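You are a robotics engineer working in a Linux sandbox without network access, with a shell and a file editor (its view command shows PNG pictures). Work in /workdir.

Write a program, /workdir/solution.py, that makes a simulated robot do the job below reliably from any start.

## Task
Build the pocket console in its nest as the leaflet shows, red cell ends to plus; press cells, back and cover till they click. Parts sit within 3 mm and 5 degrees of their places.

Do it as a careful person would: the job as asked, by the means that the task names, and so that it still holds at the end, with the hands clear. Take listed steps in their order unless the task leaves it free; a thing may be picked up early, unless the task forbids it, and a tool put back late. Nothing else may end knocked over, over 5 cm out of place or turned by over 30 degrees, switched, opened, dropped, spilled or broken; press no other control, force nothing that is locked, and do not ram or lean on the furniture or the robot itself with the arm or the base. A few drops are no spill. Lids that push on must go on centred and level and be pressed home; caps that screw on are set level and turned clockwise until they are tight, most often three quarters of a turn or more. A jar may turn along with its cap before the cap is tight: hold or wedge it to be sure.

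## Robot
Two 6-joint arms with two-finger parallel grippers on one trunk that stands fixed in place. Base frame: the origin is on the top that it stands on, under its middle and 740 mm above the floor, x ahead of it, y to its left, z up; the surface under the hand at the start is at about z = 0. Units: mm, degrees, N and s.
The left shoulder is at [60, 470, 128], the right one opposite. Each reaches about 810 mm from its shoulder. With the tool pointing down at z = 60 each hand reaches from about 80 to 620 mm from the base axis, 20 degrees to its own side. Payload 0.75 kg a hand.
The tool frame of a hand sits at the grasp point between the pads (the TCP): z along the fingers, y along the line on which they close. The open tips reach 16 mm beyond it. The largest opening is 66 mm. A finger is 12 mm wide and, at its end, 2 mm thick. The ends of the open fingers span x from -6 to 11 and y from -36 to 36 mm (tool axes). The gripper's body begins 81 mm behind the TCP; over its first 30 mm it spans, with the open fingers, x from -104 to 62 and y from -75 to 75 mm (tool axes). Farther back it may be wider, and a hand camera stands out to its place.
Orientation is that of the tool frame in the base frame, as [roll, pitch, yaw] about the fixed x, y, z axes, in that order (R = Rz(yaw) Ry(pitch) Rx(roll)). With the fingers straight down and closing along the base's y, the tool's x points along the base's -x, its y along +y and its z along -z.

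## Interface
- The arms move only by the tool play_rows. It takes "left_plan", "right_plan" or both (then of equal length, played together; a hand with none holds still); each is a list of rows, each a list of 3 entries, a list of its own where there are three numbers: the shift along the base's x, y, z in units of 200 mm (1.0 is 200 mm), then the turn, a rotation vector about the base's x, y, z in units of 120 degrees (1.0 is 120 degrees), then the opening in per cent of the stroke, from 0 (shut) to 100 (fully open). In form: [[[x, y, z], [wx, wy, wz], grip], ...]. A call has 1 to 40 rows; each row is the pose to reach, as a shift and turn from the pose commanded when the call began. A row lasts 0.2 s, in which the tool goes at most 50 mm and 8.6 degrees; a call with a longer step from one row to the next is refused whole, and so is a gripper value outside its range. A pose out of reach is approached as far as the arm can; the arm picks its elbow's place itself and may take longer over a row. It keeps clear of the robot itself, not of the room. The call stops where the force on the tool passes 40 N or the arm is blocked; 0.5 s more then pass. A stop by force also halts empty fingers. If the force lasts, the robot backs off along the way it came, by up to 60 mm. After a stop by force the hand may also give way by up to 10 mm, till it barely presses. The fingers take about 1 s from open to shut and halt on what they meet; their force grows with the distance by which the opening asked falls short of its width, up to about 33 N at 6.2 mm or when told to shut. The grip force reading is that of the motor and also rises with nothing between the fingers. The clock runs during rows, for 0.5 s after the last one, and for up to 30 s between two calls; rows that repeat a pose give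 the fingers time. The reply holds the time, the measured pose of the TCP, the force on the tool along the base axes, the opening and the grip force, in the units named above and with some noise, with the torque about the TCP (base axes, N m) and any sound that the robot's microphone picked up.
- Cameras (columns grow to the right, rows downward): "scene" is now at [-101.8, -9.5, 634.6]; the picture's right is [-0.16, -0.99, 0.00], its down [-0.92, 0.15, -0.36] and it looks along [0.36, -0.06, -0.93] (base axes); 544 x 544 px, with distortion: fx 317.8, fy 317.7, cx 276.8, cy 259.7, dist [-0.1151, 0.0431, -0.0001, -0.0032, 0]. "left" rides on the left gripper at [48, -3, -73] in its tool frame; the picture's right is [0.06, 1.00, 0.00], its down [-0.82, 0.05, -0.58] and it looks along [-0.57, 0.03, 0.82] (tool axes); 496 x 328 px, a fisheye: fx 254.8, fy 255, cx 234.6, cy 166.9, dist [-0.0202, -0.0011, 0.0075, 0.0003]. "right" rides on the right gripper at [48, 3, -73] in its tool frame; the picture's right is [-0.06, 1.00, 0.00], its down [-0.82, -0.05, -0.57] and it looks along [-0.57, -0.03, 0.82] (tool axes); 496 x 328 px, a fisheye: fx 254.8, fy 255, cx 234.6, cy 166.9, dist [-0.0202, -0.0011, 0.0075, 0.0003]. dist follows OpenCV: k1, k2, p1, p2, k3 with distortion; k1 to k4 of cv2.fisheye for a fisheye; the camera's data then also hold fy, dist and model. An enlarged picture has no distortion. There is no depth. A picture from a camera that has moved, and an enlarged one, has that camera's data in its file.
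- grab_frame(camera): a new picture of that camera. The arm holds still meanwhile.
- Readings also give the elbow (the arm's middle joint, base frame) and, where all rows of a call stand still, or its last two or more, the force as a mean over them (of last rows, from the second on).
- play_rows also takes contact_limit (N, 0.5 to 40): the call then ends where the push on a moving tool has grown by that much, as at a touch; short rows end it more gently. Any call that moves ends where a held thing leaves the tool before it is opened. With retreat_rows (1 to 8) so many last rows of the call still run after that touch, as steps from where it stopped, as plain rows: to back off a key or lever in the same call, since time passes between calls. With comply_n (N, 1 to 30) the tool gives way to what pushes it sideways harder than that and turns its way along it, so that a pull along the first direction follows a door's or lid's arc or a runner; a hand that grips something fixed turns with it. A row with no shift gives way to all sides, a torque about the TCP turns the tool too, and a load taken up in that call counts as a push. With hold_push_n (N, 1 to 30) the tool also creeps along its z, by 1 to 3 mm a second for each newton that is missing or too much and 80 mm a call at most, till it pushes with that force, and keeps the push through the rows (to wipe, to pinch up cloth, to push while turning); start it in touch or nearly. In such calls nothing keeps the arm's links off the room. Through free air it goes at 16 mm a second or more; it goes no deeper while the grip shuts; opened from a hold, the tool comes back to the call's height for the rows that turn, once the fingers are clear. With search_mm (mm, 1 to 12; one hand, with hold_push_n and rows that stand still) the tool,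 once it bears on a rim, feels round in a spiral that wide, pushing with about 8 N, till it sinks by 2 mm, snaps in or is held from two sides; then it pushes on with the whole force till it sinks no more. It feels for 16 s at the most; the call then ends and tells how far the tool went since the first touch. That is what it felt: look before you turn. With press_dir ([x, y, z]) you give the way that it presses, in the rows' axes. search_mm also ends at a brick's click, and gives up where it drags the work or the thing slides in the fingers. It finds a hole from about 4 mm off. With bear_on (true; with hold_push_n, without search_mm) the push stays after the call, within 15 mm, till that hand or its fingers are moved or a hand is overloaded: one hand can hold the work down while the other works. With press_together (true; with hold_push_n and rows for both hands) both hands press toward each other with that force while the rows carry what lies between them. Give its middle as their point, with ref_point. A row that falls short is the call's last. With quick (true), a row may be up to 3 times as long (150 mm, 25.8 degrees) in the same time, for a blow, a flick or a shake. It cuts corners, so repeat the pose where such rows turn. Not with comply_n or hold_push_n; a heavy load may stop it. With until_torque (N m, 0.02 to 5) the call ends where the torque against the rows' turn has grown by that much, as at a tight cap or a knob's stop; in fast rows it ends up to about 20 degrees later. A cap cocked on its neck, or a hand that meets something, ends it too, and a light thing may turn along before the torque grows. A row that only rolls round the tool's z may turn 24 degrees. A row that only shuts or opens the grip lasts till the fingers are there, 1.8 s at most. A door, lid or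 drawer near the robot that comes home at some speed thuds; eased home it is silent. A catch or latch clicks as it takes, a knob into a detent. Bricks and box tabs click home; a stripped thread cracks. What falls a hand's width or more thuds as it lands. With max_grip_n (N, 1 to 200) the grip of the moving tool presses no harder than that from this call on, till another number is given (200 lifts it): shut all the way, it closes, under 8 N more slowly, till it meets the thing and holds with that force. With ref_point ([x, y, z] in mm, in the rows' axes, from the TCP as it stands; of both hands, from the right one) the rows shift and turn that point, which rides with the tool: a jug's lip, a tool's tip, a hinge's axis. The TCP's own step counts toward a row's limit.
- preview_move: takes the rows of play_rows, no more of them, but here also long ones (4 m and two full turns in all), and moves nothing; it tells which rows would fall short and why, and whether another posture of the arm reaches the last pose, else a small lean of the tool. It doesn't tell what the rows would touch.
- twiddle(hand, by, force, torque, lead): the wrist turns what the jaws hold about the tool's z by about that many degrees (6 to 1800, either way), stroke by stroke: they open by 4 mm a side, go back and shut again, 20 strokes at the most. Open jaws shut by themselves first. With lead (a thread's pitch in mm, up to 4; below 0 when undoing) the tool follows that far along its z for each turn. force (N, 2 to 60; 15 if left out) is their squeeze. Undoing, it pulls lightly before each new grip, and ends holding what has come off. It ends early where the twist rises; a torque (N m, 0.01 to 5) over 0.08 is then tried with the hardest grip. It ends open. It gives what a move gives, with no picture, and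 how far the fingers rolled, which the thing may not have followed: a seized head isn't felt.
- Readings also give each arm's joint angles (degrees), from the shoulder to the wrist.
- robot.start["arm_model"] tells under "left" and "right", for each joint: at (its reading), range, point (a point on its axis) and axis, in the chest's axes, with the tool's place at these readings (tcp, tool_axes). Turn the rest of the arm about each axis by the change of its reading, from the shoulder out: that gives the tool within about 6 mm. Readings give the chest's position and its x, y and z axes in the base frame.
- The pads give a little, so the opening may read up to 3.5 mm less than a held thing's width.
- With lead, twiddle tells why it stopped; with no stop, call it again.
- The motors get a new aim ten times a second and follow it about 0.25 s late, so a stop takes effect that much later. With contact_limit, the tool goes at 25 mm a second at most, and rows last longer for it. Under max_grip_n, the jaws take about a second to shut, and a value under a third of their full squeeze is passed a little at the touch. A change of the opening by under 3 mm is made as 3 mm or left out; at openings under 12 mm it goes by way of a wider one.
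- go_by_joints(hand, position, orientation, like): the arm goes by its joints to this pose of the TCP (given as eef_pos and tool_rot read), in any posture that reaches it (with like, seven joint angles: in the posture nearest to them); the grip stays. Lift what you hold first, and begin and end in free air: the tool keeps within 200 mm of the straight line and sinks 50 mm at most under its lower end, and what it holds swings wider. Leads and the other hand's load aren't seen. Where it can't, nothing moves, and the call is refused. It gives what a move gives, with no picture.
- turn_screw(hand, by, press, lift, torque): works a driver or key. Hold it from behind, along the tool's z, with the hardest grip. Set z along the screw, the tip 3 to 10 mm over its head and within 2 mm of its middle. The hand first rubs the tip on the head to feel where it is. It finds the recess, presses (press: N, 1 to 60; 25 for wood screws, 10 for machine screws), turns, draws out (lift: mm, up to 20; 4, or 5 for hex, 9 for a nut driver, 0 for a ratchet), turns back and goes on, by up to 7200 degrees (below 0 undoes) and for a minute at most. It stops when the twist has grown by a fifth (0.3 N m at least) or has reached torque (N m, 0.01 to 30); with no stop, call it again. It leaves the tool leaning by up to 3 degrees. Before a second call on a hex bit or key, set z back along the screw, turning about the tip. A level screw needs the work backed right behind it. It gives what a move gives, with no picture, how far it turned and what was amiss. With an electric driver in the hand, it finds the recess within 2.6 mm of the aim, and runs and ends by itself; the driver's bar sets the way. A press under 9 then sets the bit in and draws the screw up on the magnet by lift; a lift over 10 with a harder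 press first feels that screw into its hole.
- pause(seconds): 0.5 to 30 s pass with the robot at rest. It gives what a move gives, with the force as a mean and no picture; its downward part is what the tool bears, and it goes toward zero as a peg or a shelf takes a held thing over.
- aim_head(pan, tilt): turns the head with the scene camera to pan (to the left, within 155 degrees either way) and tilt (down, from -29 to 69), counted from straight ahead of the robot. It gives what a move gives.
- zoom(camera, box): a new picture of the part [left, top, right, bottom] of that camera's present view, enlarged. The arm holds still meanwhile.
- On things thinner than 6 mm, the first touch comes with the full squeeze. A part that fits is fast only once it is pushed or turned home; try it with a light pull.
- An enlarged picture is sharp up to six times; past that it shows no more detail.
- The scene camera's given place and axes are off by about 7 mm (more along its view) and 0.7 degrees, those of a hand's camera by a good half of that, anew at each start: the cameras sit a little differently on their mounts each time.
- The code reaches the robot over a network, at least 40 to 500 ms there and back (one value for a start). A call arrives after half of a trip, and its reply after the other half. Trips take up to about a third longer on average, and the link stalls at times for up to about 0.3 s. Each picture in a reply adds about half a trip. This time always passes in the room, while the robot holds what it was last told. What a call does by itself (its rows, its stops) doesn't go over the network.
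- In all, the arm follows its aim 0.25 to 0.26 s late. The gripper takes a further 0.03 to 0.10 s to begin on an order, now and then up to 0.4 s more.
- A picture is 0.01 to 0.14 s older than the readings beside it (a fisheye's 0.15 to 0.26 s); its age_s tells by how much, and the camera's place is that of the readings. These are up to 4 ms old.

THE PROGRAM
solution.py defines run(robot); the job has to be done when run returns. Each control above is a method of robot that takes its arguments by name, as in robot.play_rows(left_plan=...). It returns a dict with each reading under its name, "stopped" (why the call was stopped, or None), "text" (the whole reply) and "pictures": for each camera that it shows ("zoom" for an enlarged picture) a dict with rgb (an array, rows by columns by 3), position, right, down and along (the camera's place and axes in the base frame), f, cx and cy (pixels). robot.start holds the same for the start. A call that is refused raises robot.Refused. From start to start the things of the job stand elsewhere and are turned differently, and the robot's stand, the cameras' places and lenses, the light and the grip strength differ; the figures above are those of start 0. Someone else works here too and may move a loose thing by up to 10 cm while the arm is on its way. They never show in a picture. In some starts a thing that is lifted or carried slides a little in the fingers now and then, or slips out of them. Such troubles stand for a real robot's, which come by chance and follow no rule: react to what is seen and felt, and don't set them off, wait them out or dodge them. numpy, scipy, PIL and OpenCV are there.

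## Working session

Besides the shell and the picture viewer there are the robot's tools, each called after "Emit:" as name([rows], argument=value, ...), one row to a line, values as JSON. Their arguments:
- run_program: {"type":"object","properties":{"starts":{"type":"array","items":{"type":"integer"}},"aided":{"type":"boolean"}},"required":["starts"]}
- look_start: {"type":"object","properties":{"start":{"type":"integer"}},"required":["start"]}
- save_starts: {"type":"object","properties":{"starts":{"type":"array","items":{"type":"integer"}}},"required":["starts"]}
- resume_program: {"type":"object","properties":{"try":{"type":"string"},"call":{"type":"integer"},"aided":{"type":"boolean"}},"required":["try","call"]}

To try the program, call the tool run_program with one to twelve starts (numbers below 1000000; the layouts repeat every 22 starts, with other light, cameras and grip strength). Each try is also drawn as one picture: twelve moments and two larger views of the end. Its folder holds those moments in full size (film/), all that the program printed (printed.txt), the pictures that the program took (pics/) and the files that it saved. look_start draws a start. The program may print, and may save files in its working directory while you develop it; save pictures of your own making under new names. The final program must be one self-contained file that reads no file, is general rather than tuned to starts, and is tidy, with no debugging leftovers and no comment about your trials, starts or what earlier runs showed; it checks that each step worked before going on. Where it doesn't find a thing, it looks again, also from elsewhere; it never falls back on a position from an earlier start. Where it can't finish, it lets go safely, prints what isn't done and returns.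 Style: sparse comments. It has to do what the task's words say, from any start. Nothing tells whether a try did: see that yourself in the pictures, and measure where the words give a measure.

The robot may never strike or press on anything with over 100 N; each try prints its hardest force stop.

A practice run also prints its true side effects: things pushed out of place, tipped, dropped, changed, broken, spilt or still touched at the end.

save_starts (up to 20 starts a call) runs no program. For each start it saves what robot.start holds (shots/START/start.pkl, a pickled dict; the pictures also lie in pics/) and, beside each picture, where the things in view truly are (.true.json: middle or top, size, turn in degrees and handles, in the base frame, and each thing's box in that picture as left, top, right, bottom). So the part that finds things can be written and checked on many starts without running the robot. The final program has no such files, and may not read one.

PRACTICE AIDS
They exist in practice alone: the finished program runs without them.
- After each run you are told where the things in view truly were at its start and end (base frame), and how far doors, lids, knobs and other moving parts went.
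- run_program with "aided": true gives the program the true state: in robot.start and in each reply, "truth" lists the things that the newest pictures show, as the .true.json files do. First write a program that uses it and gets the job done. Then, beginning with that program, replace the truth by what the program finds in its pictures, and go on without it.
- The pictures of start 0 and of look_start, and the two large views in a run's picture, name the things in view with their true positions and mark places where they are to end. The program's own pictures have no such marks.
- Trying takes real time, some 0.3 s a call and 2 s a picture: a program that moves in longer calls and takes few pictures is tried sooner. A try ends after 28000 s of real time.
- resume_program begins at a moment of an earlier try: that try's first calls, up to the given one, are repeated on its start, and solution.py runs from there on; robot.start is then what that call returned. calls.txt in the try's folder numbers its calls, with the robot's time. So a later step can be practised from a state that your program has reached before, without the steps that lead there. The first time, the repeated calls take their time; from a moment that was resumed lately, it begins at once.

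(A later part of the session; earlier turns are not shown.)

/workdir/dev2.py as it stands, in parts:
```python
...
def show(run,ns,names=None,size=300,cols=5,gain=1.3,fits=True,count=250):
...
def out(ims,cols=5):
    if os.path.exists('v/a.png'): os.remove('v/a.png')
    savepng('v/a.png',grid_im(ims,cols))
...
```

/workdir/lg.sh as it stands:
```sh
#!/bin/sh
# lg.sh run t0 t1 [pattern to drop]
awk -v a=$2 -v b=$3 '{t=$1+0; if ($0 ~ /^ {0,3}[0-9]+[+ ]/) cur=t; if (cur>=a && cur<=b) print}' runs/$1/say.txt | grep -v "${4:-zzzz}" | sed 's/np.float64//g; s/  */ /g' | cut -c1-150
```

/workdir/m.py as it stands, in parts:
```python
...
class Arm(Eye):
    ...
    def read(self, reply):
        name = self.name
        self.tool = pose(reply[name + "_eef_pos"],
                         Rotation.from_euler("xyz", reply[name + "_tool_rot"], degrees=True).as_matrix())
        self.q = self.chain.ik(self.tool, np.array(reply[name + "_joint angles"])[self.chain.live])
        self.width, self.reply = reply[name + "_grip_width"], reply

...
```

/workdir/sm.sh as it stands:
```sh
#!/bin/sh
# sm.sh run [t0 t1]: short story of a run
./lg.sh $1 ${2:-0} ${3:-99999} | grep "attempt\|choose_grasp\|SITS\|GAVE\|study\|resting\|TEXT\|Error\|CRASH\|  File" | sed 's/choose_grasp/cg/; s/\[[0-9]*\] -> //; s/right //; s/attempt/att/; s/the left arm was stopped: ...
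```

```bash
cd /workdir && cat src/d_shape.py src/e_pose.py
```

```text
# ---------------------------------------------------------------- solid models

class Solid:
    """A convex body between two outlines with equally many corners, less any holes."""

    def __init__(self, low, high, colour=None, holes=(), traced=True):
        self.low, self.high = np.array(low, float), np.array(high, float)
        self.colour, self.holes, self.traced = colour, list(holes), traced
        corners = np.vstack([self.low, self.high])
        self.middle = corners.mean(0)
        self.radius = np.linalg.norm(corners - self.middle, axis=1).max()
        low2, high2 = np.roll(self.low, -1, 0), np.roll(self.high, -1, 0)
        caps = [np.cross(ring, np.roll(ring, -1, 0)).sum(0) for ring in (self.low, self.high)]
        normals = unit(np.vstack([np.cross(high2 - self.low, self.high - low2), caps]))
        on = np.vstack([(self.low + high2) / 2, self.low.mean(0), self.high.mean(0)])
        self.normals = normals * np.where(np.sum(normals * (on - self.middle), 1) < 0, -1, 1)[:, None]
        self.offsets = (corners @ self.normals.T).max(0)
        n = len(self.low)
        side = self.normals[:n]
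        self.edges = np.concatenate([
            np.stack([self.high, high2, side, np.tile(self.normals[-1], (n, 1))], 1),
            np.stack([self.low, low2, side, np.tile(self.normals[-2], (n, 1))], 1),
            np.stack([self.low, self.high, side, np.roll(side, 1, 0)], 1)])
        if np.linalg.norm(self.high.mean(0) - self.low.mean(0)) < 0.15:
            self.edges = self.edges[:n]

    def moved(self, T):
        return Solid(apply(T, self.low), apply(T, self.high), self.colour,
                     [h.moved(T) for h in self.holes], self.traced)

    def span(self, origin, rays):
        slope = rays @ self.normals.T
        t = (self.offsets - self.normals @ origin) / np.where(np.abs(slope) < 1e-9, 1e-9, slope)
        ins, outs = np.where(slope < -1e-9, t, -1e9), np.where(slope >= -1e-9, t, 1e9)
        return ins.max(1), outs.min(1), ins.argmax(1), outs.argmin(1)

    def hit(self, origin, rays):
        t, end, face, _ = self.span(origin, rays)
        normal = self.normals[face]
        spans = [(h, *h.span(origin, rays)) for h in self.holes]
        for hole, a, b, _, out in spans * min(len(spans), 2):
            through = (a <= t + 1e-2) & (b > t) & (b > a)
            t = np.where(through, b, t)
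            normal[through] = -hole.normals[out[through]]
        return np.where((t < end - 2e-2) & (t > 0), t, np.inf), normal

    def depth(self, points):
        """How far points lie inside (negative: at least that far outside)."""
        d = (self.offsets - points @ self.normals.T).min(-1)
        for hole in self.holes:
            d = np.minimum(d, -hole.depth(points))
        return d


def prism(outline, z0, z1, colour=None, top=None, **more):
    outline = np.asarray(outline, float)
    top = outline if top is None else np.asarray(top, float)
    return Solid(np.c_[outline, np.full(len(outline), z0)], np.c_[top, np.full(len(top), z1)], colour, **more)


def block(x0, x1, y0, y1, z0, z1, colour=None, **more):
    return prism([(x0, y0), (x1, y0), (x1, y1), (x0, y1)], z0, z1, colour, **more)


def slab(x, y, dx, dy, z0, z1, colour=None, **more):
    return block(x - dx / 2, x + dx / 2, y - dy / 2, y + dy / 2, z0, z1, colour, **more)


def circle(x, y, r, n=32):
    a = (np.arange(n) + 0.5) * 2 * np.pi / n
    return np.c_[np.cos(a), np.sin(a)] * r * (1 + 3.3 / n ** 2) + (x, y)


def disc(x, y, r, z0, z1, colour=None, r1=None, **more):
    n = 32 if r > 4 else 20
    return prism(circle(x, y, r, n), z0, z1, colour, circle(x, y, r1 or r, n), **more)


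class Shape:
    def __init__(self, solids):
        self.solids = solids
        self.middles = np.array([s.middle for s in solids])
        self.radii = np.array([s.radius for s in solids])
        traced = [(p, p is not s) for s in solids if s.traced for p in [s] + s.holes if p.traced]
        self.edges = np.concatenate([p.edges for p, _ in traced]) if traced else np.zeros((0, 4, 3))
        self.hollow = np.concatenate([np.full(len(p.edges), h) for p, h in traced] + [np.zeros(0, bool)])
        self.corners = np.vstack([np.vstack([s.low, s.high]) for s in solids])
        self.middle = (self.corners.min(0) + self.corners.max(0)) / 2
        self.size = np.linalg.norm(self.corners - self.middle, axis=1).max()

    def clearance(self, points, within):
        """The least distance of the points from the shape, negative inside, and within at the most."""
        points = points[np.linalg.norm(points - self.middle, axis=1) < self.size + within]
        near = cdist(self.middles, points) < self.radii[:, None] + within
        return min([within] + [-self.solids[k].depth(points[near[k]]).max() for k in np.flatnonzero(near.any(1))])


def cast(bodies, origin, rays):
    """Distance, shaded colour and body number of what each ray meets; bodies are (shape, pose)."""
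    distance, colour, owner = np.full(len(rays), np.inf), np.full((len(rays), 3), np.nan), np.full(len(rays), -1)
    for number, (shape, T) in enumerate(bodies):
        o, d = apply(inv(T), origin), rays @ T[:3, :3]
        to = shape.middle - o
        passing = np.flatnonzero(to @ to - (d @ to) ** 2 < shape.size ** 2)
        to = shape.middles - o
        near = np.sum(to ** 2, 1) - (d[passing] @ to.T) ** 2 < shape.radii ** 2
        for k in np.flatnonzero(near.any(0)):
            solid, which = shape.solids[k], passing[near[:, k]]
            t, normal = solid.hit(o, d[which])
            first = t < distance[which]
            which = which[first]
            distance[which], owner[which] = t[first], number
            light = 0.62 + 0.38 * (normal[first] @ T[2, :3])
            colour[which] = np.nan if solid.colour is None else np.outer(light, solid.colour)
    return distance, colour, owner


# ---------------------------------------------------------------- fitting models to edges

class Trace:
    """Points on a model's edges that a view should show, with the colour step expected across each."""

    def __init__(self, view, shape, T, others=(), count=500):
        self.view = view
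        eye = view.T[:3, 3]
        a, b, n1, n2 = shape.edges.transpose(1, 0, 2)
        toward = apply(inv(T), eye) - (a + b) / 2
        f1, f2 = np.sum(n1 * toward, 1) > 0, np.sum(n2 * toward, 1) > 0
        sharp = np.sum(n1 * n2, 1) < 0.85
        usable = np.where(sharp, f1 | f2 | shape.hollow, (f1 != f2) & ~shape.hollow)
        reach = np.linalg.norm(np.cross(b - a, unit(toward)), axis=1) / np.linalg.norm(toward, axis=1)
        ends = np.cumsum(reach * view.f[0] * usable)
        at = np.arange(1.0, ends[-1], max(2.5, ends[-1] / 12000))
        edge = np.searchsorted(ends, at)
        part = (ends[edge] - at) / (ends - np.r_[0, ends[:-1]])[edge]
        points = a[edge] + (b - a)[edge] * part[:, None]
        local = apply(inv(view.T) @ T, points)
        keep = np.flatnonzero(view.inside(view.pixel(local), 4) & (local[:, 2] > 15))
        self.spacing = max(2.5, ends[-1] / 12000) * max(1.0, len(keep) / 2 / count)
        if len(keep) > 2 * count:
            keep = keep[np.linspace(0, len(keep) - 1, 2 * count).astype(int)]
        self.edge, self.part, self.points = edge[keep], part[keep], points[keep]
        self.tangents = unit(b - a)[self.edge]
        self.step = self.hue = np.zeros((len(keep), 3))
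        self.weight = self.loose = np.ones(len(keep))
        if not len(keep):
            return
        px, normal = self.place(T)
        world = apply(T, self.points)
        rays = np.vstack([unit(world - eye), view.rays(px + 1.2 * normal), view.rays(px - 1.2 * normal)])
        distance, colour, owner = cast([(shape, T), *others], eye, rays)
        distance, colour, owner = distance.reshape(3, -1), colour.reshape(3, -1, 3), owner.reshape(3, -1)
        own = np.linalg.norm(world - eye, axis=1)
        step = colour[1] - colour[2]
        size = np.linalg.norm(step, axis=1)
        drop = np.abs(np.minimum(distance[1], 1e4) - np.minimum(distance[2], 1e4)) > 1.5 + 6 * own / view.f[0]
        touches = (np.abs(distance[1:] - own) < 0.6 + 5 * own / view.f[0]) & (owner[1:] == 0)
        covered = ((distance[1:] < own - 1.0) & (owner[1:] > 0)).any(0)
        plain = size < 12
        self.step = np.nan_to_num(unit(step)) * ~plain[:, None]
        shade = colour[1:].mean(2, keepdims=True)
        hue = np.subtract(*colour[1:] / shade)
        tinted = np.linalg.norm(hue, axis=1) > 0.08
        mean = unit(np.add(*colour[1:] / shade))
        self.hue = np.nan_to_num(unit(hue - mean * np.sum(hue * mean, 1, keepdims=True))) * tinted[:, None]
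        shaded = ~tinted & (np.abs(np.log(shade[0] / shade[1])[:, 0]) < 0.55)
        self.loose = np.where(self.step.any(1), 0.4 * shaded, 0.7)
        self.weight = np.where(plain, 0.4, np.where(shaded, 0.55, np.clip(np.nan_to_num(size, nan=70) / 70, 0.6, 1.0)))
        self.select((distance[0] > own - 0.35) & touches.any(0) & ~covered & (~plain | drop))

    def select(self, keep):
        for name in ("edge", "part", "points", "tangents", "step", "hue", "loose", "weight"):
            setattr(self, name, getattr(self, name)[keep])

    def place(self, T):
        M = inv(self.view.T) @ T
        px = self.view.pixel(apply(M, self.points))
        along = unit(self.view.pixel(apply(M, self.points + 0.1 * self.tangents)) - px)
        return px, np.c_[-along[:, 1], along[:, 0]]

    def response(self, px, normal, offsets, blur=0.0):
        """The strength of the expected edge at offsets (points, n, 2) from each point."""
        at = (px[:, None] + offsets).astype(np.float32)
        gx, gy = (cv2.remap(g, at, None, cv2.INTER_LINEAR) for g in self.view.gradients(blur))
        g = gx * normal[:, None, :1] + gy * normal[:, None, 1:]
        size = np.linalg.norm(g, axis=2)
        aligned = size / (np.sqrt(np.sum(gx ** 2 + gy ** 2, 2)) + 0.3)
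        signed = np.maximum(np.einsum("pnc,pc->pn", g, self.step), 0) ** 2 / (size + 1e-6)
        tinted = 1.5 * np.einsum("pnc,pc->pn", g, self.hue)
        return np.max([signed, tinted, self.loose[:, None] * size], 0) * aligned ** 2

    def match(self, T, reach):
        """Finds the edge across each point, within reach pixels."""
        px, normal = self.place(T)
        s = np.arange(-np.ceil(reach) - 1, np.ceil(reach) + 1.5)
        r = self.response(px, normal, s[None, :, None] * normal[:, None])
        peak = (r[:, 1:-1] >= r[:, :-2]) & (r[:, 1:-1] > r[:, 2:])
        k = 1 + np.argmax(peak * np.sqrt(r[:, 1:-1]) * np.exp(-0.7 * (s[1:-1] / reach) ** 2), 1)
        i = np.arange(len(k))
        before, here, after = r[i, k - 1], r[i, k], r[i, k + 1]
        off = s[k] + np.clip(0.5 * (after - before) / np.maximum(2 * here - before - after, 1e-6), -0.5, 0.5)
        self.normal, self.found = normal, px + off[:, None] * normal
        self.strength = np.clip((here - 0.8) / 2.0, 0, 1) * peak[i, k - 1]
        return off

    def misses(self, T):
        return np.sum((self.view.project(apply(T, self.points)) - self.found) * self.normal, 1)

    def slopes(self, T):
        px = self.view.project(apply(T, self.points) + 0.01 * np.eye(4, 3)[:, None])
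        return np.sum((px[:3] - px[3]) * self.normal, 2).T / 0.01


def trace_in(view, shape, T, others, count):
    """A trace that is drawn more densely if little of the model shows."""
    trace = Trace(view, shape, T, others, count)
    return trace if len(trace.points) > count / 3 else Trace(view, shape, T, others, 4 * count)


def scale(view, point):
    """Pixels per millimetre at a point."""
    return view.f[0] / np.linalg.norm(point - view.T[:3, 3])


class Fit:
    """A pose with the share of the model's edges that agree, and the covariance about its centre."""

    def __init__(self, T, score=0.0, count=0, doubt=None, centre=None, evidence=-np.inf):
        self.T, self.score, self.count, self.doubt, self.centre, self.evidence = T, score, count, doubt, centre, evidence


def fit(views, shape, T, others=(), reach=2.0, spread=(5, 5, 5, 5, 5, 5), prior=None, axes=np.eye(3),
        centre=None, slack=0.03, count=400, rounds=12):
    """Moves a model onto the edges in the views.

    spread is how far (mm and degrees, along axes) it may be from prior, slack how far each view may be off.
    others are the bodies round it, or a function that gives them for a view.
    """
    prior = T if prior is None else prior
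    middle = shape.middle if centre is None else np.asarray(centre, float)
    around = others if callable(others) else lambda view: others
    to_middle, frame = shift(*middle), block_diag(axes, axes)
    stiffness = [frame @ np.diag(1.0 / np.square(spread)) @ frame.T]
    for view in views:
        sight = apply(T, middle) - view.T[:3, 3]
        stiffness.append(np.linalg.inv(slack ** 2 * np.eye(3) + np.outer(sight, sight) * (0.06 / shape.size) ** 2))
    stiffness, offsets = block_diag(*stiffness), np.zeros((len(views), 3))
    traces, traced_at = {}, None
    for number in range(rounds):
        moved = np.inf if traced_at is None else np.abs(gap(traced_at, T) * np.repeat([1, shape.size / 57], 3)).max()
        if moved > 0.8 or (number == 6 and moved > 0.2):
            traces = {k: trace_in(v, shape, shift(*offsets[k]) @ T, around(v), count) for k, v in enumerate(views)}
            traces, traced_at = {k: t for k, t in traces.items() if len(t.points) > 5}, T
        if not traces:
            return Fit(T)
        rows = []
        for k, trace in traces.items():
            seen = shift(*offsets[k]) @ T
            span = max(reach * scale(trace.view, apply(T, trace.points.mean(0))), 2.5)
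            trace.match(seen, span)
            J = np.zeros((len(trace.points), len(stiffness)))
            J[:, 6 + 3 * k:9 + 3 * k] = J[:, :3] = trace.slopes(seen)
            J[:, 3:6] = np.radians(np.cross((trace.points - middle) @ T[:3, :3].T, J[:, :3]))
            weight = trace.weight * trace.strength * min(1.0, 150 / len(J)) / max(1.0, span / 5) ** 2
            rows.append((J, trace.misses(seen), weight, np.full(len(J), span)))
        J, miss, weight, span = (np.concatenate(column) for column in zip(*rows))
        off, d = np.r_[gap(prior @ to_middle, T @ to_middle), offsets.ravel()], np.zeros(len(stiffness))
        for soft in (1.0, 0.5, 0.3, 0.3):
            w = weight / (1 + ((miss + J @ d) / (soft * span)) ** 2) ** 2
            H = stiffness + J.T @ (J * w[:, None])
            d = -np.linalg.solve(H, stiffness @ off + J.T @ (w * miss))
        T, offsets = nudge(T @ to_middle, d[:6]) @ inv(to_middle), offsets + d[6:].reshape(-1, 3)
        if span.max() <= 2.5 and np.abs(d).max() < 0.03:
            break
        reach *= 0.6
    agree = total = evidence = 0.0
    for k, trace in traces.items():
        fineness = scale(trace.view, apply(T, middle))
        near = max(1.2, 0.18 * fineness)
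        close = np.abs(trace.match(shift(*offsets[k]) @ T, near + 1.3)) < near
        agree += trace.weight @ (trace.strength * close)
        total += trace.weight.sum()
        evidence += trace.weight @ (trace.strength * close - 0.45) * trace.spacing / fineness
    return Fit(T, agree / total, total, np.linalg.inv(H)[:6, :6], apply(T, middle), evidence)


def slide(view, shape, T, others=(), reach=15.0, turns=(0,), count=200, steps=14):
    """Tries a model at shifts across the view, and turned about the upright; gives the best pose and its evidence."""
    trace, best = Trace(view, shape, T, others, count), (T, -np.inf)
    if len(trace.points) < 6:
        return T, 0.0
    middle = apply(T, trace.points.mean(0))
    fineness = scale(view, middle)
    grid = np.linspace(-1, 1, 2 * int(np.clip(reach * fineness / 2, 2, steps)) + 1) * reach * fineness
    offsets = np.stack(np.meshgrid(grid, grid), -1).reshape(1, -1, 2)
    for angle in turns:
        turned = shift(*middle) @ turn(z=angle) @ shift(*-middle) @ T
        r = trace.response(*trace.place(turned), offsets, round(grid[1] - grid[0]) * 0.45)
        evidence = trace.weight @ (r / (r + 5.0) - 0.3) * trace.spacing / fineness
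        k = np.argmax(evidence)
        if evidence[k] > best[1]:
            at = view.project(middle)
            eye, swing = view.T[:3, 3], between(*view.rays([at, at + offsets[0, k]]))
            best = shift(*(eye + swing @ (middle - eye) - middle)) @ turned, evidence[k]
    return best


# ---------------------------------------------------------------- how a loose part lies

def attitudes(part):
    """Rotations that cover the ways in which a part can come to rest."""
    found, fine = [], part.axis == 2 or part.turns == 4
    for tilt in np.arange(0, 181, 15) if fine else (0, 25, 50, 90, 180) if part.shape.size < 25 else (0, 18, 180):
        ways = 1 + int((20 if fine else 13) * abs(np.sin(np.radians(tilt))) + 1e-6)
        pitch = 15 if ways == 1 else 90 if fine or tilt == 90 else 22.5
        spins = [0] if part.axis == 2 else np.arange(0, 360 / part.turns, pitch)
        found += [turn(z=way) @ turn(y=tilt) @ turn(z=spin)
                  for way in np.arange(ways) * 360 / ways for spin in spins]
    return found


def meet(eyes, points, prior):
    """The place nearest to the lines from the eyes through the points."""
    across = [np.eye(3) - np.outer(unit(p - eye), unit(p - eye)) for eye, p in zip(eyes, points)]
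    return np.linalg.solve(sum(across) + 0.003 * np.eye(3), sum(a @ eye for a, eye in zip(across, eyes)) + 0.003 * prior)


def recognise(views, part, point, around):
    """Finds a part's pose near a point, from views of several sides."""
    shape, eyes, others = part.shape, [view.T[:3, 3] for view in views], [around(view) for view in views]

    def refine(T):
        return fit(views, shape, T, around, 0.13 * shape.size, (3, 3, 3, 12, 12, 12), slack=0.25, count=120)

    for reach, stride in ((7.0, 5), (3.5, 1)):
        ranked = []
        for R in attitudes(part)[::stride]:
            T = shift(*point) @ R @ shift(*-shape.middle)
            slid = [slide(view, shape, T, near, reach, count=60, steps=5) for view, near in zip(views, others)]
            middle = meet(eyes, [apply(S, shape.middle) for S, _ in slid], point)
            ranked.append((sum(evidence for _, evidence in slid), shift(*middle - point) @ T))
        ranked = [T for _, T in sorted(ranked, key=lambda entry: -entry[0])]
        point = np.median([apply(T, shape.middle) for T in ranked[:5]], 0)
    tried = []
    for T in ranked:
        if len(tried) < 8 and all(np.linalg.norm(gap(other, part.like(T, other))[3:]) > 20 for other in tried):
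            tried.append(T)
    best = max(map(refine, tried), key=lambda found: found.evidence)
    if part.turns == 4:
        best = max([best] + [refine(best.T @ turn(z=spin)) for spin in range(10, 90, 10)], key=lambda found: found.evidence)
    return best
```

```bash
cd /workdir && cat > t.py <<'E'
exec(open('dev2.py').read())
ims=show('021_start5',[58,59,62,63,64,65,66,67,68,69],size=380)
out(ims,4)
E
python t.py
```

```text
(no output)
```

View /workdir/v/a.png

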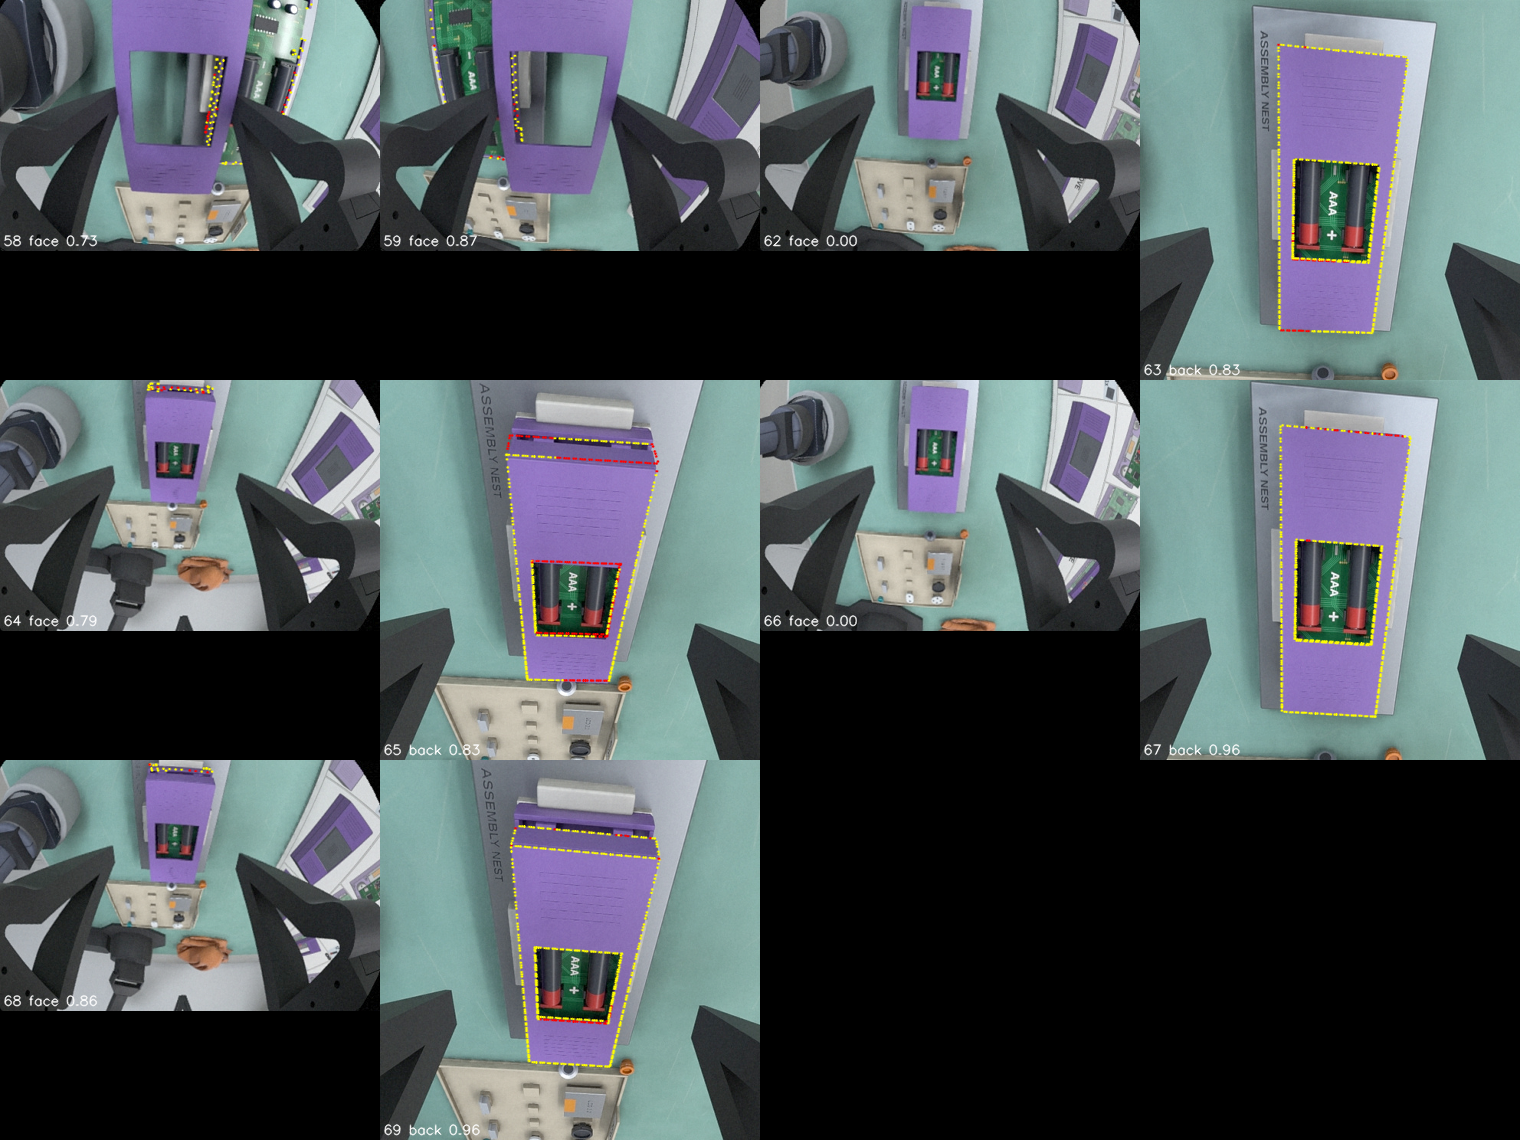

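```bash
cd /workdir && cat > t.py <<'E'
exec(open('dev2.py').read())
ims=show('021_start5',[73,74,75,76,77,78,79,80,81,83,85,89],size=380,fits=False)
out(ims,4)
E
python t.py; for s in 1 2 16 11; do echo == $s; ./lg.sh 021_start$s 0 9999 | awk '/choose_grasp left back/{p=1} /fit_in back/{p=0} p' | grep "obs left face\|SITS\|TEXT\|guide\|EXTRA\|push" | cut -c1-110 | grep -v "^ push" ; done
```

```text
== 1
1097+5 #256 guide <212.2 221.3 12.7 l180> [5] -> 0.33 [-0.07 0.35 -0.33] [-0. -0.2 0.2]
1104+4 #257 guide <212.2 220.7 18.0 l180> [4] -> -0.27 [-0.17 0.56 -0.27] [-0.8 -0.4 -0. ]
1116 #259 obs left face 0.71 272 [ 0.28 -0.16 -0.04 -0.71 0.59 -0.53] [-0.31 -0.16 0.05]
1120 #260 obs left face 0.77 107 [-0.19 -0.87 0.21 0.34 -0.11 0.45] [-0.1 0.61 -0.12]
1132+8 #262 guide <169.9 -30.2 40.7 l179> [8] -> 1.38 [-0.06 -0.04 -1.38] [ 0.8 -0.3 0.1]
1152 #266 SITS back 1.9 [ 0.61 0.21 1.9 -0.13 0.22 -0.03] [0.94, 0.94]
1157+7 #266 guide <170.4 -30.0 47.3 l180> [7] -> 3.57 [ 0.12 0.4 -3.57] [ 0. 0. -0.]
 EXTRA {'heard': 'snap'} None
 TEXT heard: snap
1176+7 #266 guide <170.6 15.0 47.2 l180> [7] -> 2.67 [ 0.01 0.33 -2.67] [1.3 0.2 0.2]
 EXTRA {} stopped in row 3 (left hand): the force on the tool passed its limit at 42 N (the readings are from 
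1204+8 #266 guide <170.2 -75.0 47.4 l180> [8] -> 2.67 [ 0.06 0.22 -2.67] [1.9 0.5 0.3]
 EXTRA {} stopped in row 3 (left hand): the force on the tool passed its limit at 40 N (the readings are from 
1229 #270 SITS back 0.44 [ 0.31 0.21 0.44 -0.18 0.25 -0.03] [0.97, 0.97]
== 2
 933+4 #221 guide <235.7 185.8 13.0 l180> [4] -> -0.76 [ 0.29 -0.34 0.76] [0.2 0.1 0.1]
 938+3 #222 guide <235.1 185.9 17.2 l180> [3] -> 0.04 [-1.41 1.12 0.04] [-0.5 -0.1 -0.1]
 949 #224 obs left face 0.77 163 [ 0.07 -0.62 -0.35 -0.17 0.7 -0.21] [ 0.03 -0.02 -0.32]
 953 #225 obs left face 0.85 153 [ 0.12 -0.82 -0.27 0.03 -0.47 0.72] [-0.03 0.62 -0.03]
 964+7 #227 guide <173.8 -27.6 39.6 l179> [7] -> 1.78 [-0.52 -0.16 -1.78] [0.3 0.1 0.1]
 982 #231 SITS back 1.69 [ 0.2 0.67 1.69 -0.01 -0.38 0.09] [0.96, 0.97]
 989+7 #231 guide <173.8 -27.1 47.0 l180> [7] -> 2.81 [ 0.36 -0.01 -2.81] [ 0.5 -0. 0. ]
 EXTRA {'heard': 'snap'} None
 TEXT heard: snap
1008+10 #231 guide <173.3 17.9 47.0 l180> [10] -> 1.98 [-0.02 0.79 -1.98] [2. 0.4 0.3]
 EXTRA {} stopped in row 3 (left hand): the force on the tool passed its limit at 40 N (the readings are from 
1038+7 #231 guide <174.2 -72.1 47.0 l180> [7] -> 2.32 [-0.06 -0.12 -2.32] [1.3 0.3 0.1]
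 EXTRA {} stopped in row 2 (left hand): the force on the tool passed its limit at 42 N (the readings are from 
1062 #234 obs left face 0.9 47 [-0.73 0.96 -0.13 -0.39 0.04 0.12] [ 0.55 -0.16 0.08]
1062 #235 SITS back 1.22 [-0.07 0.55 1.22 0.13 -0.49 0.14] [0.94, 0.93]
== 16
2015+4 #425 guide <201.1 274.4 11.5 l179> [4] -> 0.20 [-0.38 0.72 -0.2 ] [0.2 0.1 0.2]
2020+4 #426 guide <201.5 273.9 16.7 l179> [3] -> -0.04 [-0.31 -0.14 -0.04] [-1. -0.6 0.1]
2033 #428 obs left face 0.71 257 [ 0.36 0.1 0.22 -0.53 0.78 -0.34] [-0.07 -0.25 -0.15]
2038 #429 obs left face 0.77 142 [ 0.63 -1.19 1.06 0.3 -0.73 0.37] [-0.54 0.73 -1.12]
2049+8 #431 guide <162.4 -28.7 43.4 l180> [7] -> 0.39 [ 0.09 -0.4 -0.39] [ 0.5 -0.2 0.3]
2070 #435 SITS back 0.41 [ 0.63 0.09 0.01 -0.58 0.12 -0.23] [0.96, 0.95]
2078+8 #435 guide <162.9 -28.3 44.7 l179> [7] -> 4.33 [ 0.2 0.59 -4.33] [ 0.8 0.2 -0.2]
 EXTRA {'heard': 'snap'} None
 TEXT heard: snap
2095+8 #435 guide <163.2 16.7 44.2 l179> [7] -> 3.99 [-0.16 0.19 -3.99] [1. 0.2 0.1]
 EXTRA {} stopped in row 3 (left hand): the force on the tool passed its limit at 42 N (the readings are from 
2126+8 #435 guide <162.5 -73.3 45.1 l179> [7] -> 3.50 [-0.11 -0.31 -3.5 ] [ 2. 0.3 -0. ]
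 EXTRA {} stopped in row 3 (left hand): the force on the tool passed its limit at 41 N (the readings are from 
2152 #438 obs left face 0.9 52 [ 0.04 1.6 -0.51 -0.31 0.06 0.12] [-0.52 -0.58 -0.62]
2152 #439 SITS back 0.21 [ 0.29 -0.14 -0.06 0.02 0.3 -0.1 ] [0.97, 0.97]
== 11
2490+5 #482 guide <218.9 243.2 13.0 l180> [4] -> 0.42 [-0.2 0.06 -0.42] [ 0.1 -0. 0.5]
2496+4 #483 guide <218.5 243.0 18.5 l179> [3] -> -1.16 [-1.62 1.62 -1.16] [-0.8 -0.2 -0.2]
2511 #485 obs left face 0.8 225 [-1.2 -0.78 1.59 -0.34 1.03 0.03] [ 0.4 0.27 -1.17]
2516 #486 obs left face 0.75 111 [ 1.08 -1.17 -0.58 -0.23 -0.43 0.55] [-0.47 0.98 -0.55]
2526+10 #488 guide <167.3 20.7 44.4 l180> [8] -> 1.01 [ 0.35 -0.49 -1.01] [ 0.5 -0.4 0.2]
 EXTRA {'heard': 'snap'} None
 TEXT heard: snap
2549 #492 SITS back 2.47 [ 0.57 0.69 2.47 -0.28 0.41 -0.13] [0.9, 0.9]
```

View /workdir/v/a.png

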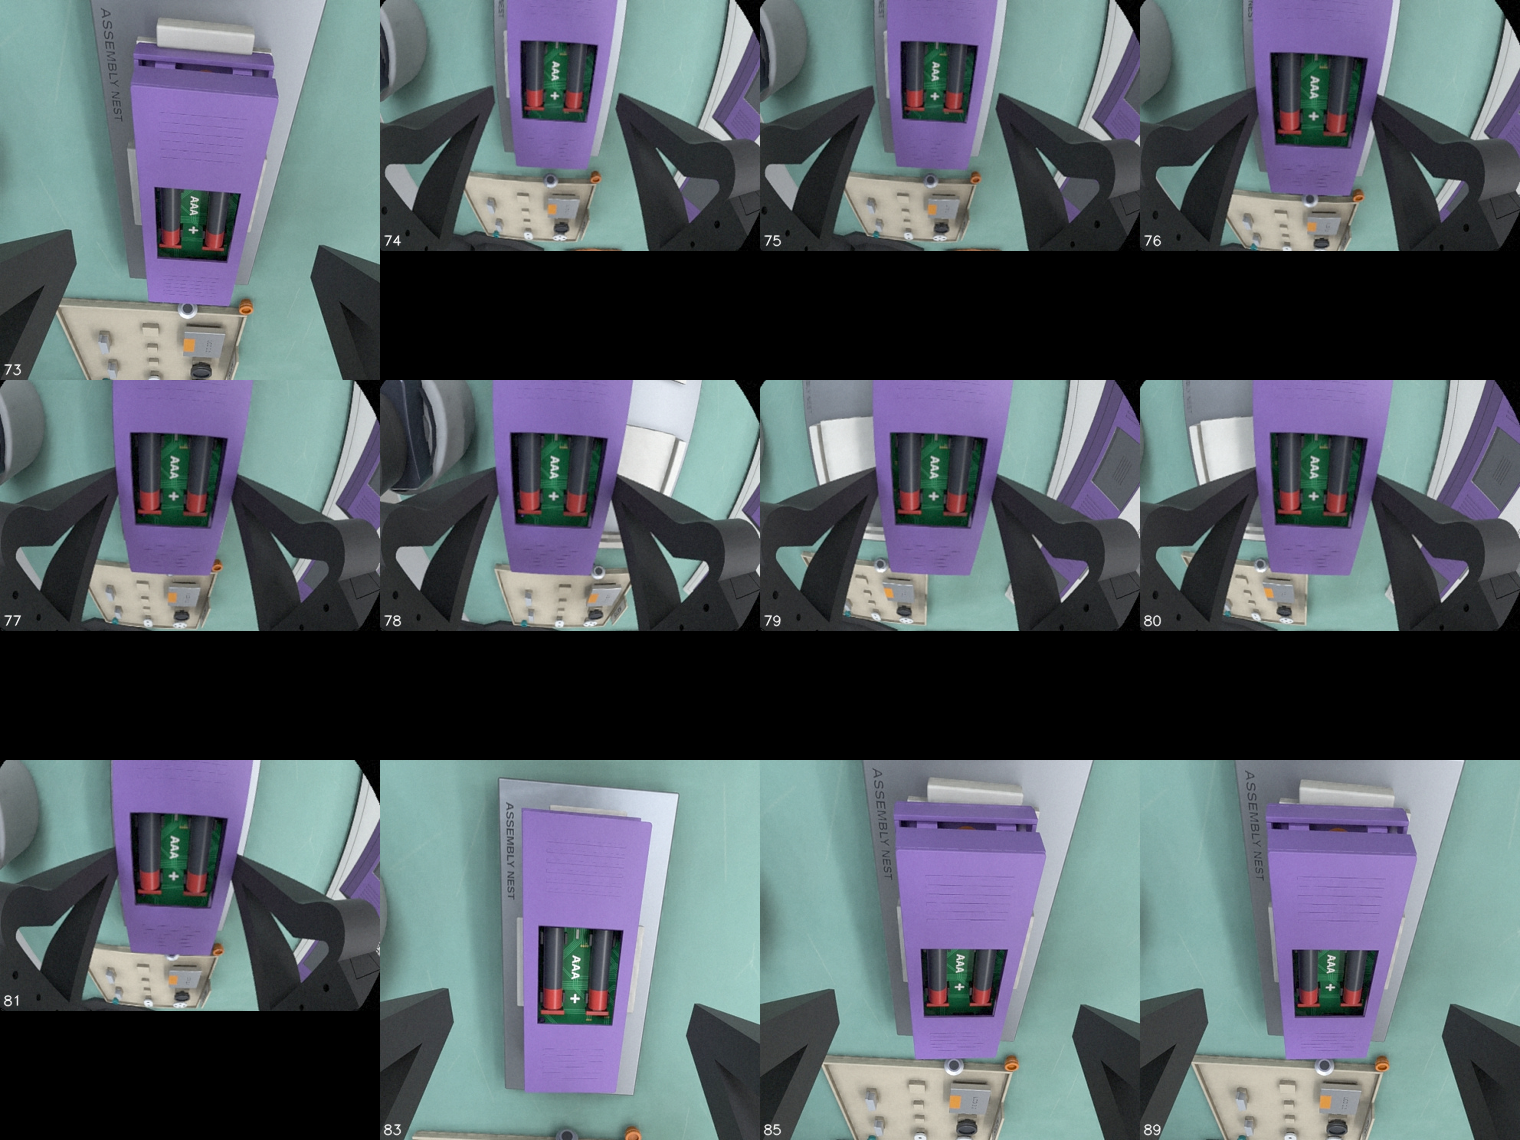

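```bash
cd /workdir && ./lg.sh 021_start7 259 286; ./lg.sh 021_start7 369 416 | grep "obs\|SITS\|guide"; cat > t.py <<'E'
exec(open('dev2.py').read())
ims=show('021_start7',[54,55,60,62,64,65,66,87,90,91],size=380)
out(ims,4)
E
python t.py; for s in 13 10; do echo "=== $s"; ./sm.sh 021_start$s | head -20; done; grep ORACLE runs/021_start*/say.txt | cut -c1-190 | head -40
```

```text
 260 #52 obs left face 0.77 152 [ 0.29 0.04 -0.46 -0.13 0.19 -0.08] [-0.09 -0.05 0.23]
 260 #53 SITS near cell 1.18 [ 0.67 0.32 1.18 -1.23 -0.01 -0.08] [0.81, 0.87]
 260+0 #53 choose_grasp left back [0] -> (grip57.8/10 <0.0 0.0 8.0 l180> 66)
 265 #54 obs left board tray 0.62 255 [-0.38 -0.21 0.21 -0.2 0.24 0.07] [ 0.05 -0.01 0.05]
 260+4 #55 pick left back [1] -> !! the back is not where it was
 260+4 #55 attempt back [1] -> !! the back is not where it was
 265+3 #55 recover [2] -> None
 272 #56 obs scene face 0.64 161 [-0.01 0.01 -0.38 0.21 0.3 0.04] [ 0.07 0.01 -0. ]
 272 #57 obs scene key tray 0.8 344 [ 0.45 -0.35 -0.87 -0.13 -0.1 0.07] [-0.28 0.28 0.73]
 272 #58 obs scene board tray 0.72 339 [-0.38 0.24 0.6 -0.11 -0.14 -0.19] [ 0.09 -0.01 0.05]
 268+4 #58 look_round [1] -> None
 276 #59 obs left board tray 0.79 365 [-0.63 -0.02 0.96 -0.06 -0.13 -0.15] [ 0.52 -0.03 -0.83]
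 279 #61 obs left board tray 0.79 373 [ 0.27 0.26 -0.01 0.01 -0.29 -0.23] [ 0.53 -0.15 -0.63]
 285 #63 obs left board tray 0.86 258 [ 0.08 -0.62 -0.01 -0.02 -0.19 0.21] [ 0.25 0.33 -0.56]
 272+13 #64 study back [220.63 190.46 12.82] [3] -> True
 272+13 #64 locate back [3] -> None
 285+0 #64 choose_grasp left back [0] -> (grip57.8/10 <0.0 53.0 8.0 l180> 66)
 285+28 #67 pick left back [17] -> None
 in hand #68 True [0.98, 0.99] [-0.09 -0.08 0.05 0.03 0.08 -0.05] at [51.91 -0.04 -0.53] hold z -0.58 w 57.4
 272+58 #69 attempt back [32] -> None
 260+249#99 fit_in back [154] -> !! the back is not where it was
GAVE UP back the back is not where it was
 375 #80 obs left face 0.75 183 [-0.24 -0.73 0.3 -0.15 1.09 -0.13] [ 0.33 0.03 -0.58]
 380 #81 obs left face 0.79 158 [ 0.17 -2.32 -0.84 0.59 -0.23 -0.07] [0.15 2.03 0.28]
 392+8 #83 guide <171.5 -32.0 39.7 l180> [8] -> 1.60 [-0.62 -1.41 -1.6 ] [ 0.4 0.1 -0.1]
 414 #87 SITS back 1.77 [ 0.54 1.53 1.77 -0.09 -0.3 0.06] [0.95, 0.95]
=== 13
 50+0 #13 cg left board (grip48/0.8 <0.0 0.0 -1.0 l180> 56)
 119 #25 SITS board inf [-0.9 0.36 -2.32 -2.04 1.43 -1.32] [0.18, 0.16]
 0+119#25 att board False
 TEXT heard: thud
 119+19 #31 study board [172.92 -25.18 38.42] False
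 119+28 #36 att board !! the face was not found
GAVE UP board the face was not found
=== 10
 0+0 #6 att speaker !! the left hand has no way to [205. 330. 170.]
GAVE UP speaker the left hand has no way to [205. 330. 170.]
 13+0 #6 att screen !! the left hand has no way to [205. 330. 170.]
GAVE UP screen the left hand has no way to [205. 330. 170.]
 19+0 #6 att teal key !! the left hand has no way to [205. 330. 170.]
GAVE UP teal key the left hand has no way to [205. 330. 170.]
 24+0 #6 att orange key !! the left hand has no way to [205. 330. 170.]
GAVE UP orange key the left hand has no way to [205. 330. 170.]
 30+0 #6 att cross key !! the left hand has no way to [205. 330. 170.]
GAVE UP cross key the left hand has no way to [205. 330. 170.]
 36+0 #6 att left shoulder key !! the left hand has no way to [205. 330. 170.]
GAVE UP left shoulder key the left hand has no way to [205. 330. 170.]
 42+0 #6 att shoulder key !! the left hand has no way to [205. 330. 170.]
GAVE UP shoulder key the left hand has no way to [205. 330. 170.]
 48+0 #6 att oval pad !! the left hand has no way to [205. 330. 170.]
GAVE UP oval pad the left hand has no way to [205. 330. 170.]
 54+0 #6 att round pad !! the left hand has no way to [205. 330. 170.]
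GAVE UP round pad the left hand has no way to [205. 330. 170.]
 59+3 #6 att board !! the left hand has no way to [205. 330. 170.]
GAVE UP board the left hand has no way to [205. 330. 170.]
runs/021_start0/say.txt:     ORACLE 20 7 [ 124. -340.   62.]  row 13, 14, 15, 16, 17, 18, 19, 20 (row 13: the arm would meet the robot's body; short by 4.0 mm and 
runs/021_start0/say.txt:     ORACLE 22 9 [ 124. -340.   62.]  row 17, 18, 19, 20, 21, 22 (row 17: the arm would meet the robot's body; short by 4.0 mm and 7.0 degr
runs/021_start0/say.txt:     ORACLE 47 10 [ 184. -374.   57.]  row 3, 4, 5, 6, 7, 8, 9, 10, 11, 12, 13, 14, 15, 16, 17, 18, 19, 20, 21, 22, 23, 24 (row 3: the arm w
runs/021_start0/say.txt:     ORACLE 50 14 [ 184. -374.   57.]  row 4 (row 4: the arm would meet the robot's body; short by 4.0 mm and 12.0 degrees; another posture 
runs/021_start0/say.txt:     ORACLE 27 4 [  79. -346.   70.]  row 4, 5, 6, 7, 8, 9, 10, 11, 12, 13, 14, 15, 16, 17, 18, 19, 20, 21, 22, 23, 24, 25, 26, 27 (row 4: 
runs/021_start0/say.txt:     ORACLE 29 9 [  79. -346.   70.]  row 6, 7, 8, 9, 10, 11, 12, 13, 14, 15, 16, 17, 18, 19, 20, 21, 22, 23, 24, 25, 26, 27, 28, 29 (row 6
runs/021_start0/say.txt:     ORACLE 33 9 [  79. -346.   70.]  row 32, 33 (row 32: the arm would meet the robot's body; short by 8.0 mm and 0.0 degrees; no clear po
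runs/021_start0/say.txt:     ORACLE 36 9 [  79. -346.   70.]  row 35, 36 (row 35: the arm would meet the robot's body; short by 7.0 mm and 0.0 degrees; no clear po
runs/021_start0/say.txt:     ORACLE 44 9 [  79. -346.   70.]  row 22 (row 22: the arm would meet the robot's body; short by 13.0 mm and 0.0 degrees; no clear postu
runs/021_start0/say.txt:     ORACLE 24 1 [  81. -346.   70.]  row 4, 5, 6, 7, 8, 9, 10, 11, 12, 13, 14, 15, 16, 17, 18, 19, 20, 21, 22, 23, 24 (row 4: the arm woul
runs/021_start0/say.txt:     ORACLE 26 4 [  81. -346.   70.]  row 6, 7, 8, 9, 10, 11, 12, 13, 14, 15, 16, 17, 18, 19, 20, 21, 22, 23, 24, 25, 26 (row 6: the arm wo
runs/021_start0/say.txt:     ORACLE 29 13 [  81. -346.   70.]  row 28, 29 (row 28: the arm would meet the robot's body; short by 15.0 mm and 0.0 degrees; no clear p
runs/021_start0/say.txt:     ORACLE 32 13 [  81. -346.   70.]  row 31, 32 (row 31: the arm would meet the robot's body; short by 12.0 mm and 0.0 degrees; no clear p
runs/021_start0/say.txt:     ORACLE 46 13 [  81. -346.   70.]  row 23 (row 23: the arm would meet the robot's body; short by 17.0 mm and 0.0 degrees; no clear postu
runs/021_start0/say.txt:     ORACLE 31 12 [  70. -348.   99.]  row 4, 5, 6, 7, 8, 9, 10, 11, 12, 13, 14, 15, 16, 17, 18, 19, 20, 21, 22, 23, 24, 25, 26, 27, 28, 29,
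runs/021_start0/say.txt:     ORACLE 33 12 [  70. -348.   99.]  row 6, 7, 8, 9, 10, 11, 12, 13, 14, 15, 16, 17, 18, 19, 20, 21, 22, 23, 24, 25, 26, 27, 28, 29, 30, 3
runs/021_start0/say.txt:     ORACLE 18 4 [  87. -324.   38.]  row 6, 7, 8, 9, 10, 11, 12, 13, 14, 15, 16, 17, 18 (row 6: the arm would meet the robot's body; short
runs/021_start0/say.txt:     ORACLE 21 10 [  87. -324.   38.]  row 12, 13, 14, 15, 16, 17, 18, 19, 20, 21 (row 12: the arm would meet the robot's body; short by 2.0
runs/021_start0/say.txt:     ORACLE 10 11 [ 142. -371.   71.]  row 8, 9, 10 (row 8: the arm would meet the robot's body; short by 11.0 mm and 3.0 degrees; no clear 
runs/021_start0/say.txt:     ORACLE 10 11 [ 142. -371.   71.]  row 8, 9, 10 (row 8: the arm would meet the robot's body; short by 11.0 mm and 3.0 degrees; no clear 
runs/021_start0/say.txt:     ORACLE 13 11 [ 142. -371.   71.]  row 12, 13 (row 12: the arm would meet the robot's body; short by 10.0 mm and 0.0 degrees; no clear p
runs/021_start0/say.txt:     ORACLE 17 11 [ 142. -371.   71.]  row 16, 17 (row 16: the arm would meet the robot's body; short by 6.0 mm and 0.0 degrees; no clear po
runs/021_start0/say.txt:     ORACLE 14 11 [ 142. -371.   71.]  row 13, 14 (row 13: the arm would meet the robot's body; short by 9.0 mm and 0.0 degrees; no clear po
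runs/021_start0/say.txt:     ORACLE 26 13 [ 148. -333.   52.]  row 5, 6, 7, 8, 9, 10, 11, 12, 13, 14, 15, 16, 17, 18, 19, 20, 21, 22, 23, 24, 25, 26 (row 5: the arm
runs/021_start0/say.txt:     ORACLE 28 18 [ 148. -333.   52.]  row 5, 6, 7, 8, 9, 10, 11, 12, 13, 14, 15, 16, 17, 18, 19, 20, 21, 22, 23, 24, 25, 26, 27, 28 (row 5:
runs/021_start0/say.txt:     ORACLE 23 5 [  86. -310.   50.]  row 6, 7, 8, 9, 10, 11, 12, 13, 14, 15, 16, 17, 18, 19, 20, 21, 22, 23 (row 6: the arm would meet the
runs/021_start0/say.txt:     ORACLE 28 0 [ 102. -337.   10.]  row 12, 13, 14, 15, 16, 17, 18, 19, 20, 21, 22, 23, 24, 25, 26, 27, 28 (row 12: the arm would meet th
runs/021_start0/say.txt:     ORACLE 25 1 [ 102. -337.   34.]  row 12, 13, 14, 15, 16, 17, 18, 19, 20, 21, 22, 23, 24, 25 (row 12: the arm would meet the robot's bo
runs/021_start0/say.txt:     ORACLE 6 8 [ 142. -373.   68.]  row 5, 6 (row 5: the arm would meet the robot's body; short by 8.0 mm and 2.0 degrees; no clear postu
runs/021_start0/say.txt:     ORACLE 8 8 [ 142. -373.   68.]  row 5, 6, 7, 8 (row 5: the arm would meet the robot's body; short by 6.0 mm and 1.0 degrees; no clear
runs/021_start0/say.txt:     ORACLE 8 8 [ 142. -373.   68.]  row 7, 8 (row 7: the arm would meet the robot's body; short by 7.0 mm and 0.0 degrees; no clear postu
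runs/021_start0/say.txt:     ORACLE 10 8 [ 142. -373.   68.]  row 9, 10 (row 9: the arm would meet the robot's body; short by 6.0 mm and 0.0 degrees; no clear post
runs/021_start0/say.txt:     ORACLE 10 8 [ 142. -373.   68.]  row 9, 10 (row 9: the arm would meet the robot's body; short by 7.0 mm and 0.0 degrees; no clear post
runs/021_start1/say.txt:     ORACLE 23 1 [  83. -322.   38.]  row 6, 7, 8, 9, 10, 11, 12, 13, 14, 15, 16, 17, 18, 19, 20, 21, 22, 23 (row 6: the arm would meet the
runs/021_start11/say.txt:     ORACLE 22 -1 [  70. -319.   12.]  row 21, 22 (row 21: the arm would meet the robot's body; short by 5.0 mm and 0.0 degrees; no clear po
runs/021_start11/say.txt:     ORACLE 25 -1 [  70. -319.   12.]  row 24, 25 (row 24: the arm would meet the robot's body; short by 5.0 mm and 0.0 degrees; no clear po
runs/021_start11/say.txt:     ORACLE 27 -1 [  70. -319.   12.]  row 26, 27 (row 26: the arm would meet the robot's body; short by 5.0 mm and 0.0 degrees; no clear po
runs/021_start11/say.txt:     ORACLE 32 -1 [  70. -319.   12.]  row 31, 32 (row 31: the arm would meet the robot's body; short by 5.0 mm and 0.0 degrees; no clear po
runs/021_start11/say.txt:     ORACLE 44 -1 [  70. -319.   12.]  row 22 (row 22: the arm would meet the robot's body; short by 6.0 mm and 0.0 degrees; no clear postur
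runs/021_start11/say.txt:     ORACLE 22 -1 [  70. -319.   11.]  row 21, 22 (row 21: the arm would meet the robot's body; short by 5.0 mm and 0.0 degrees; no clear po
```

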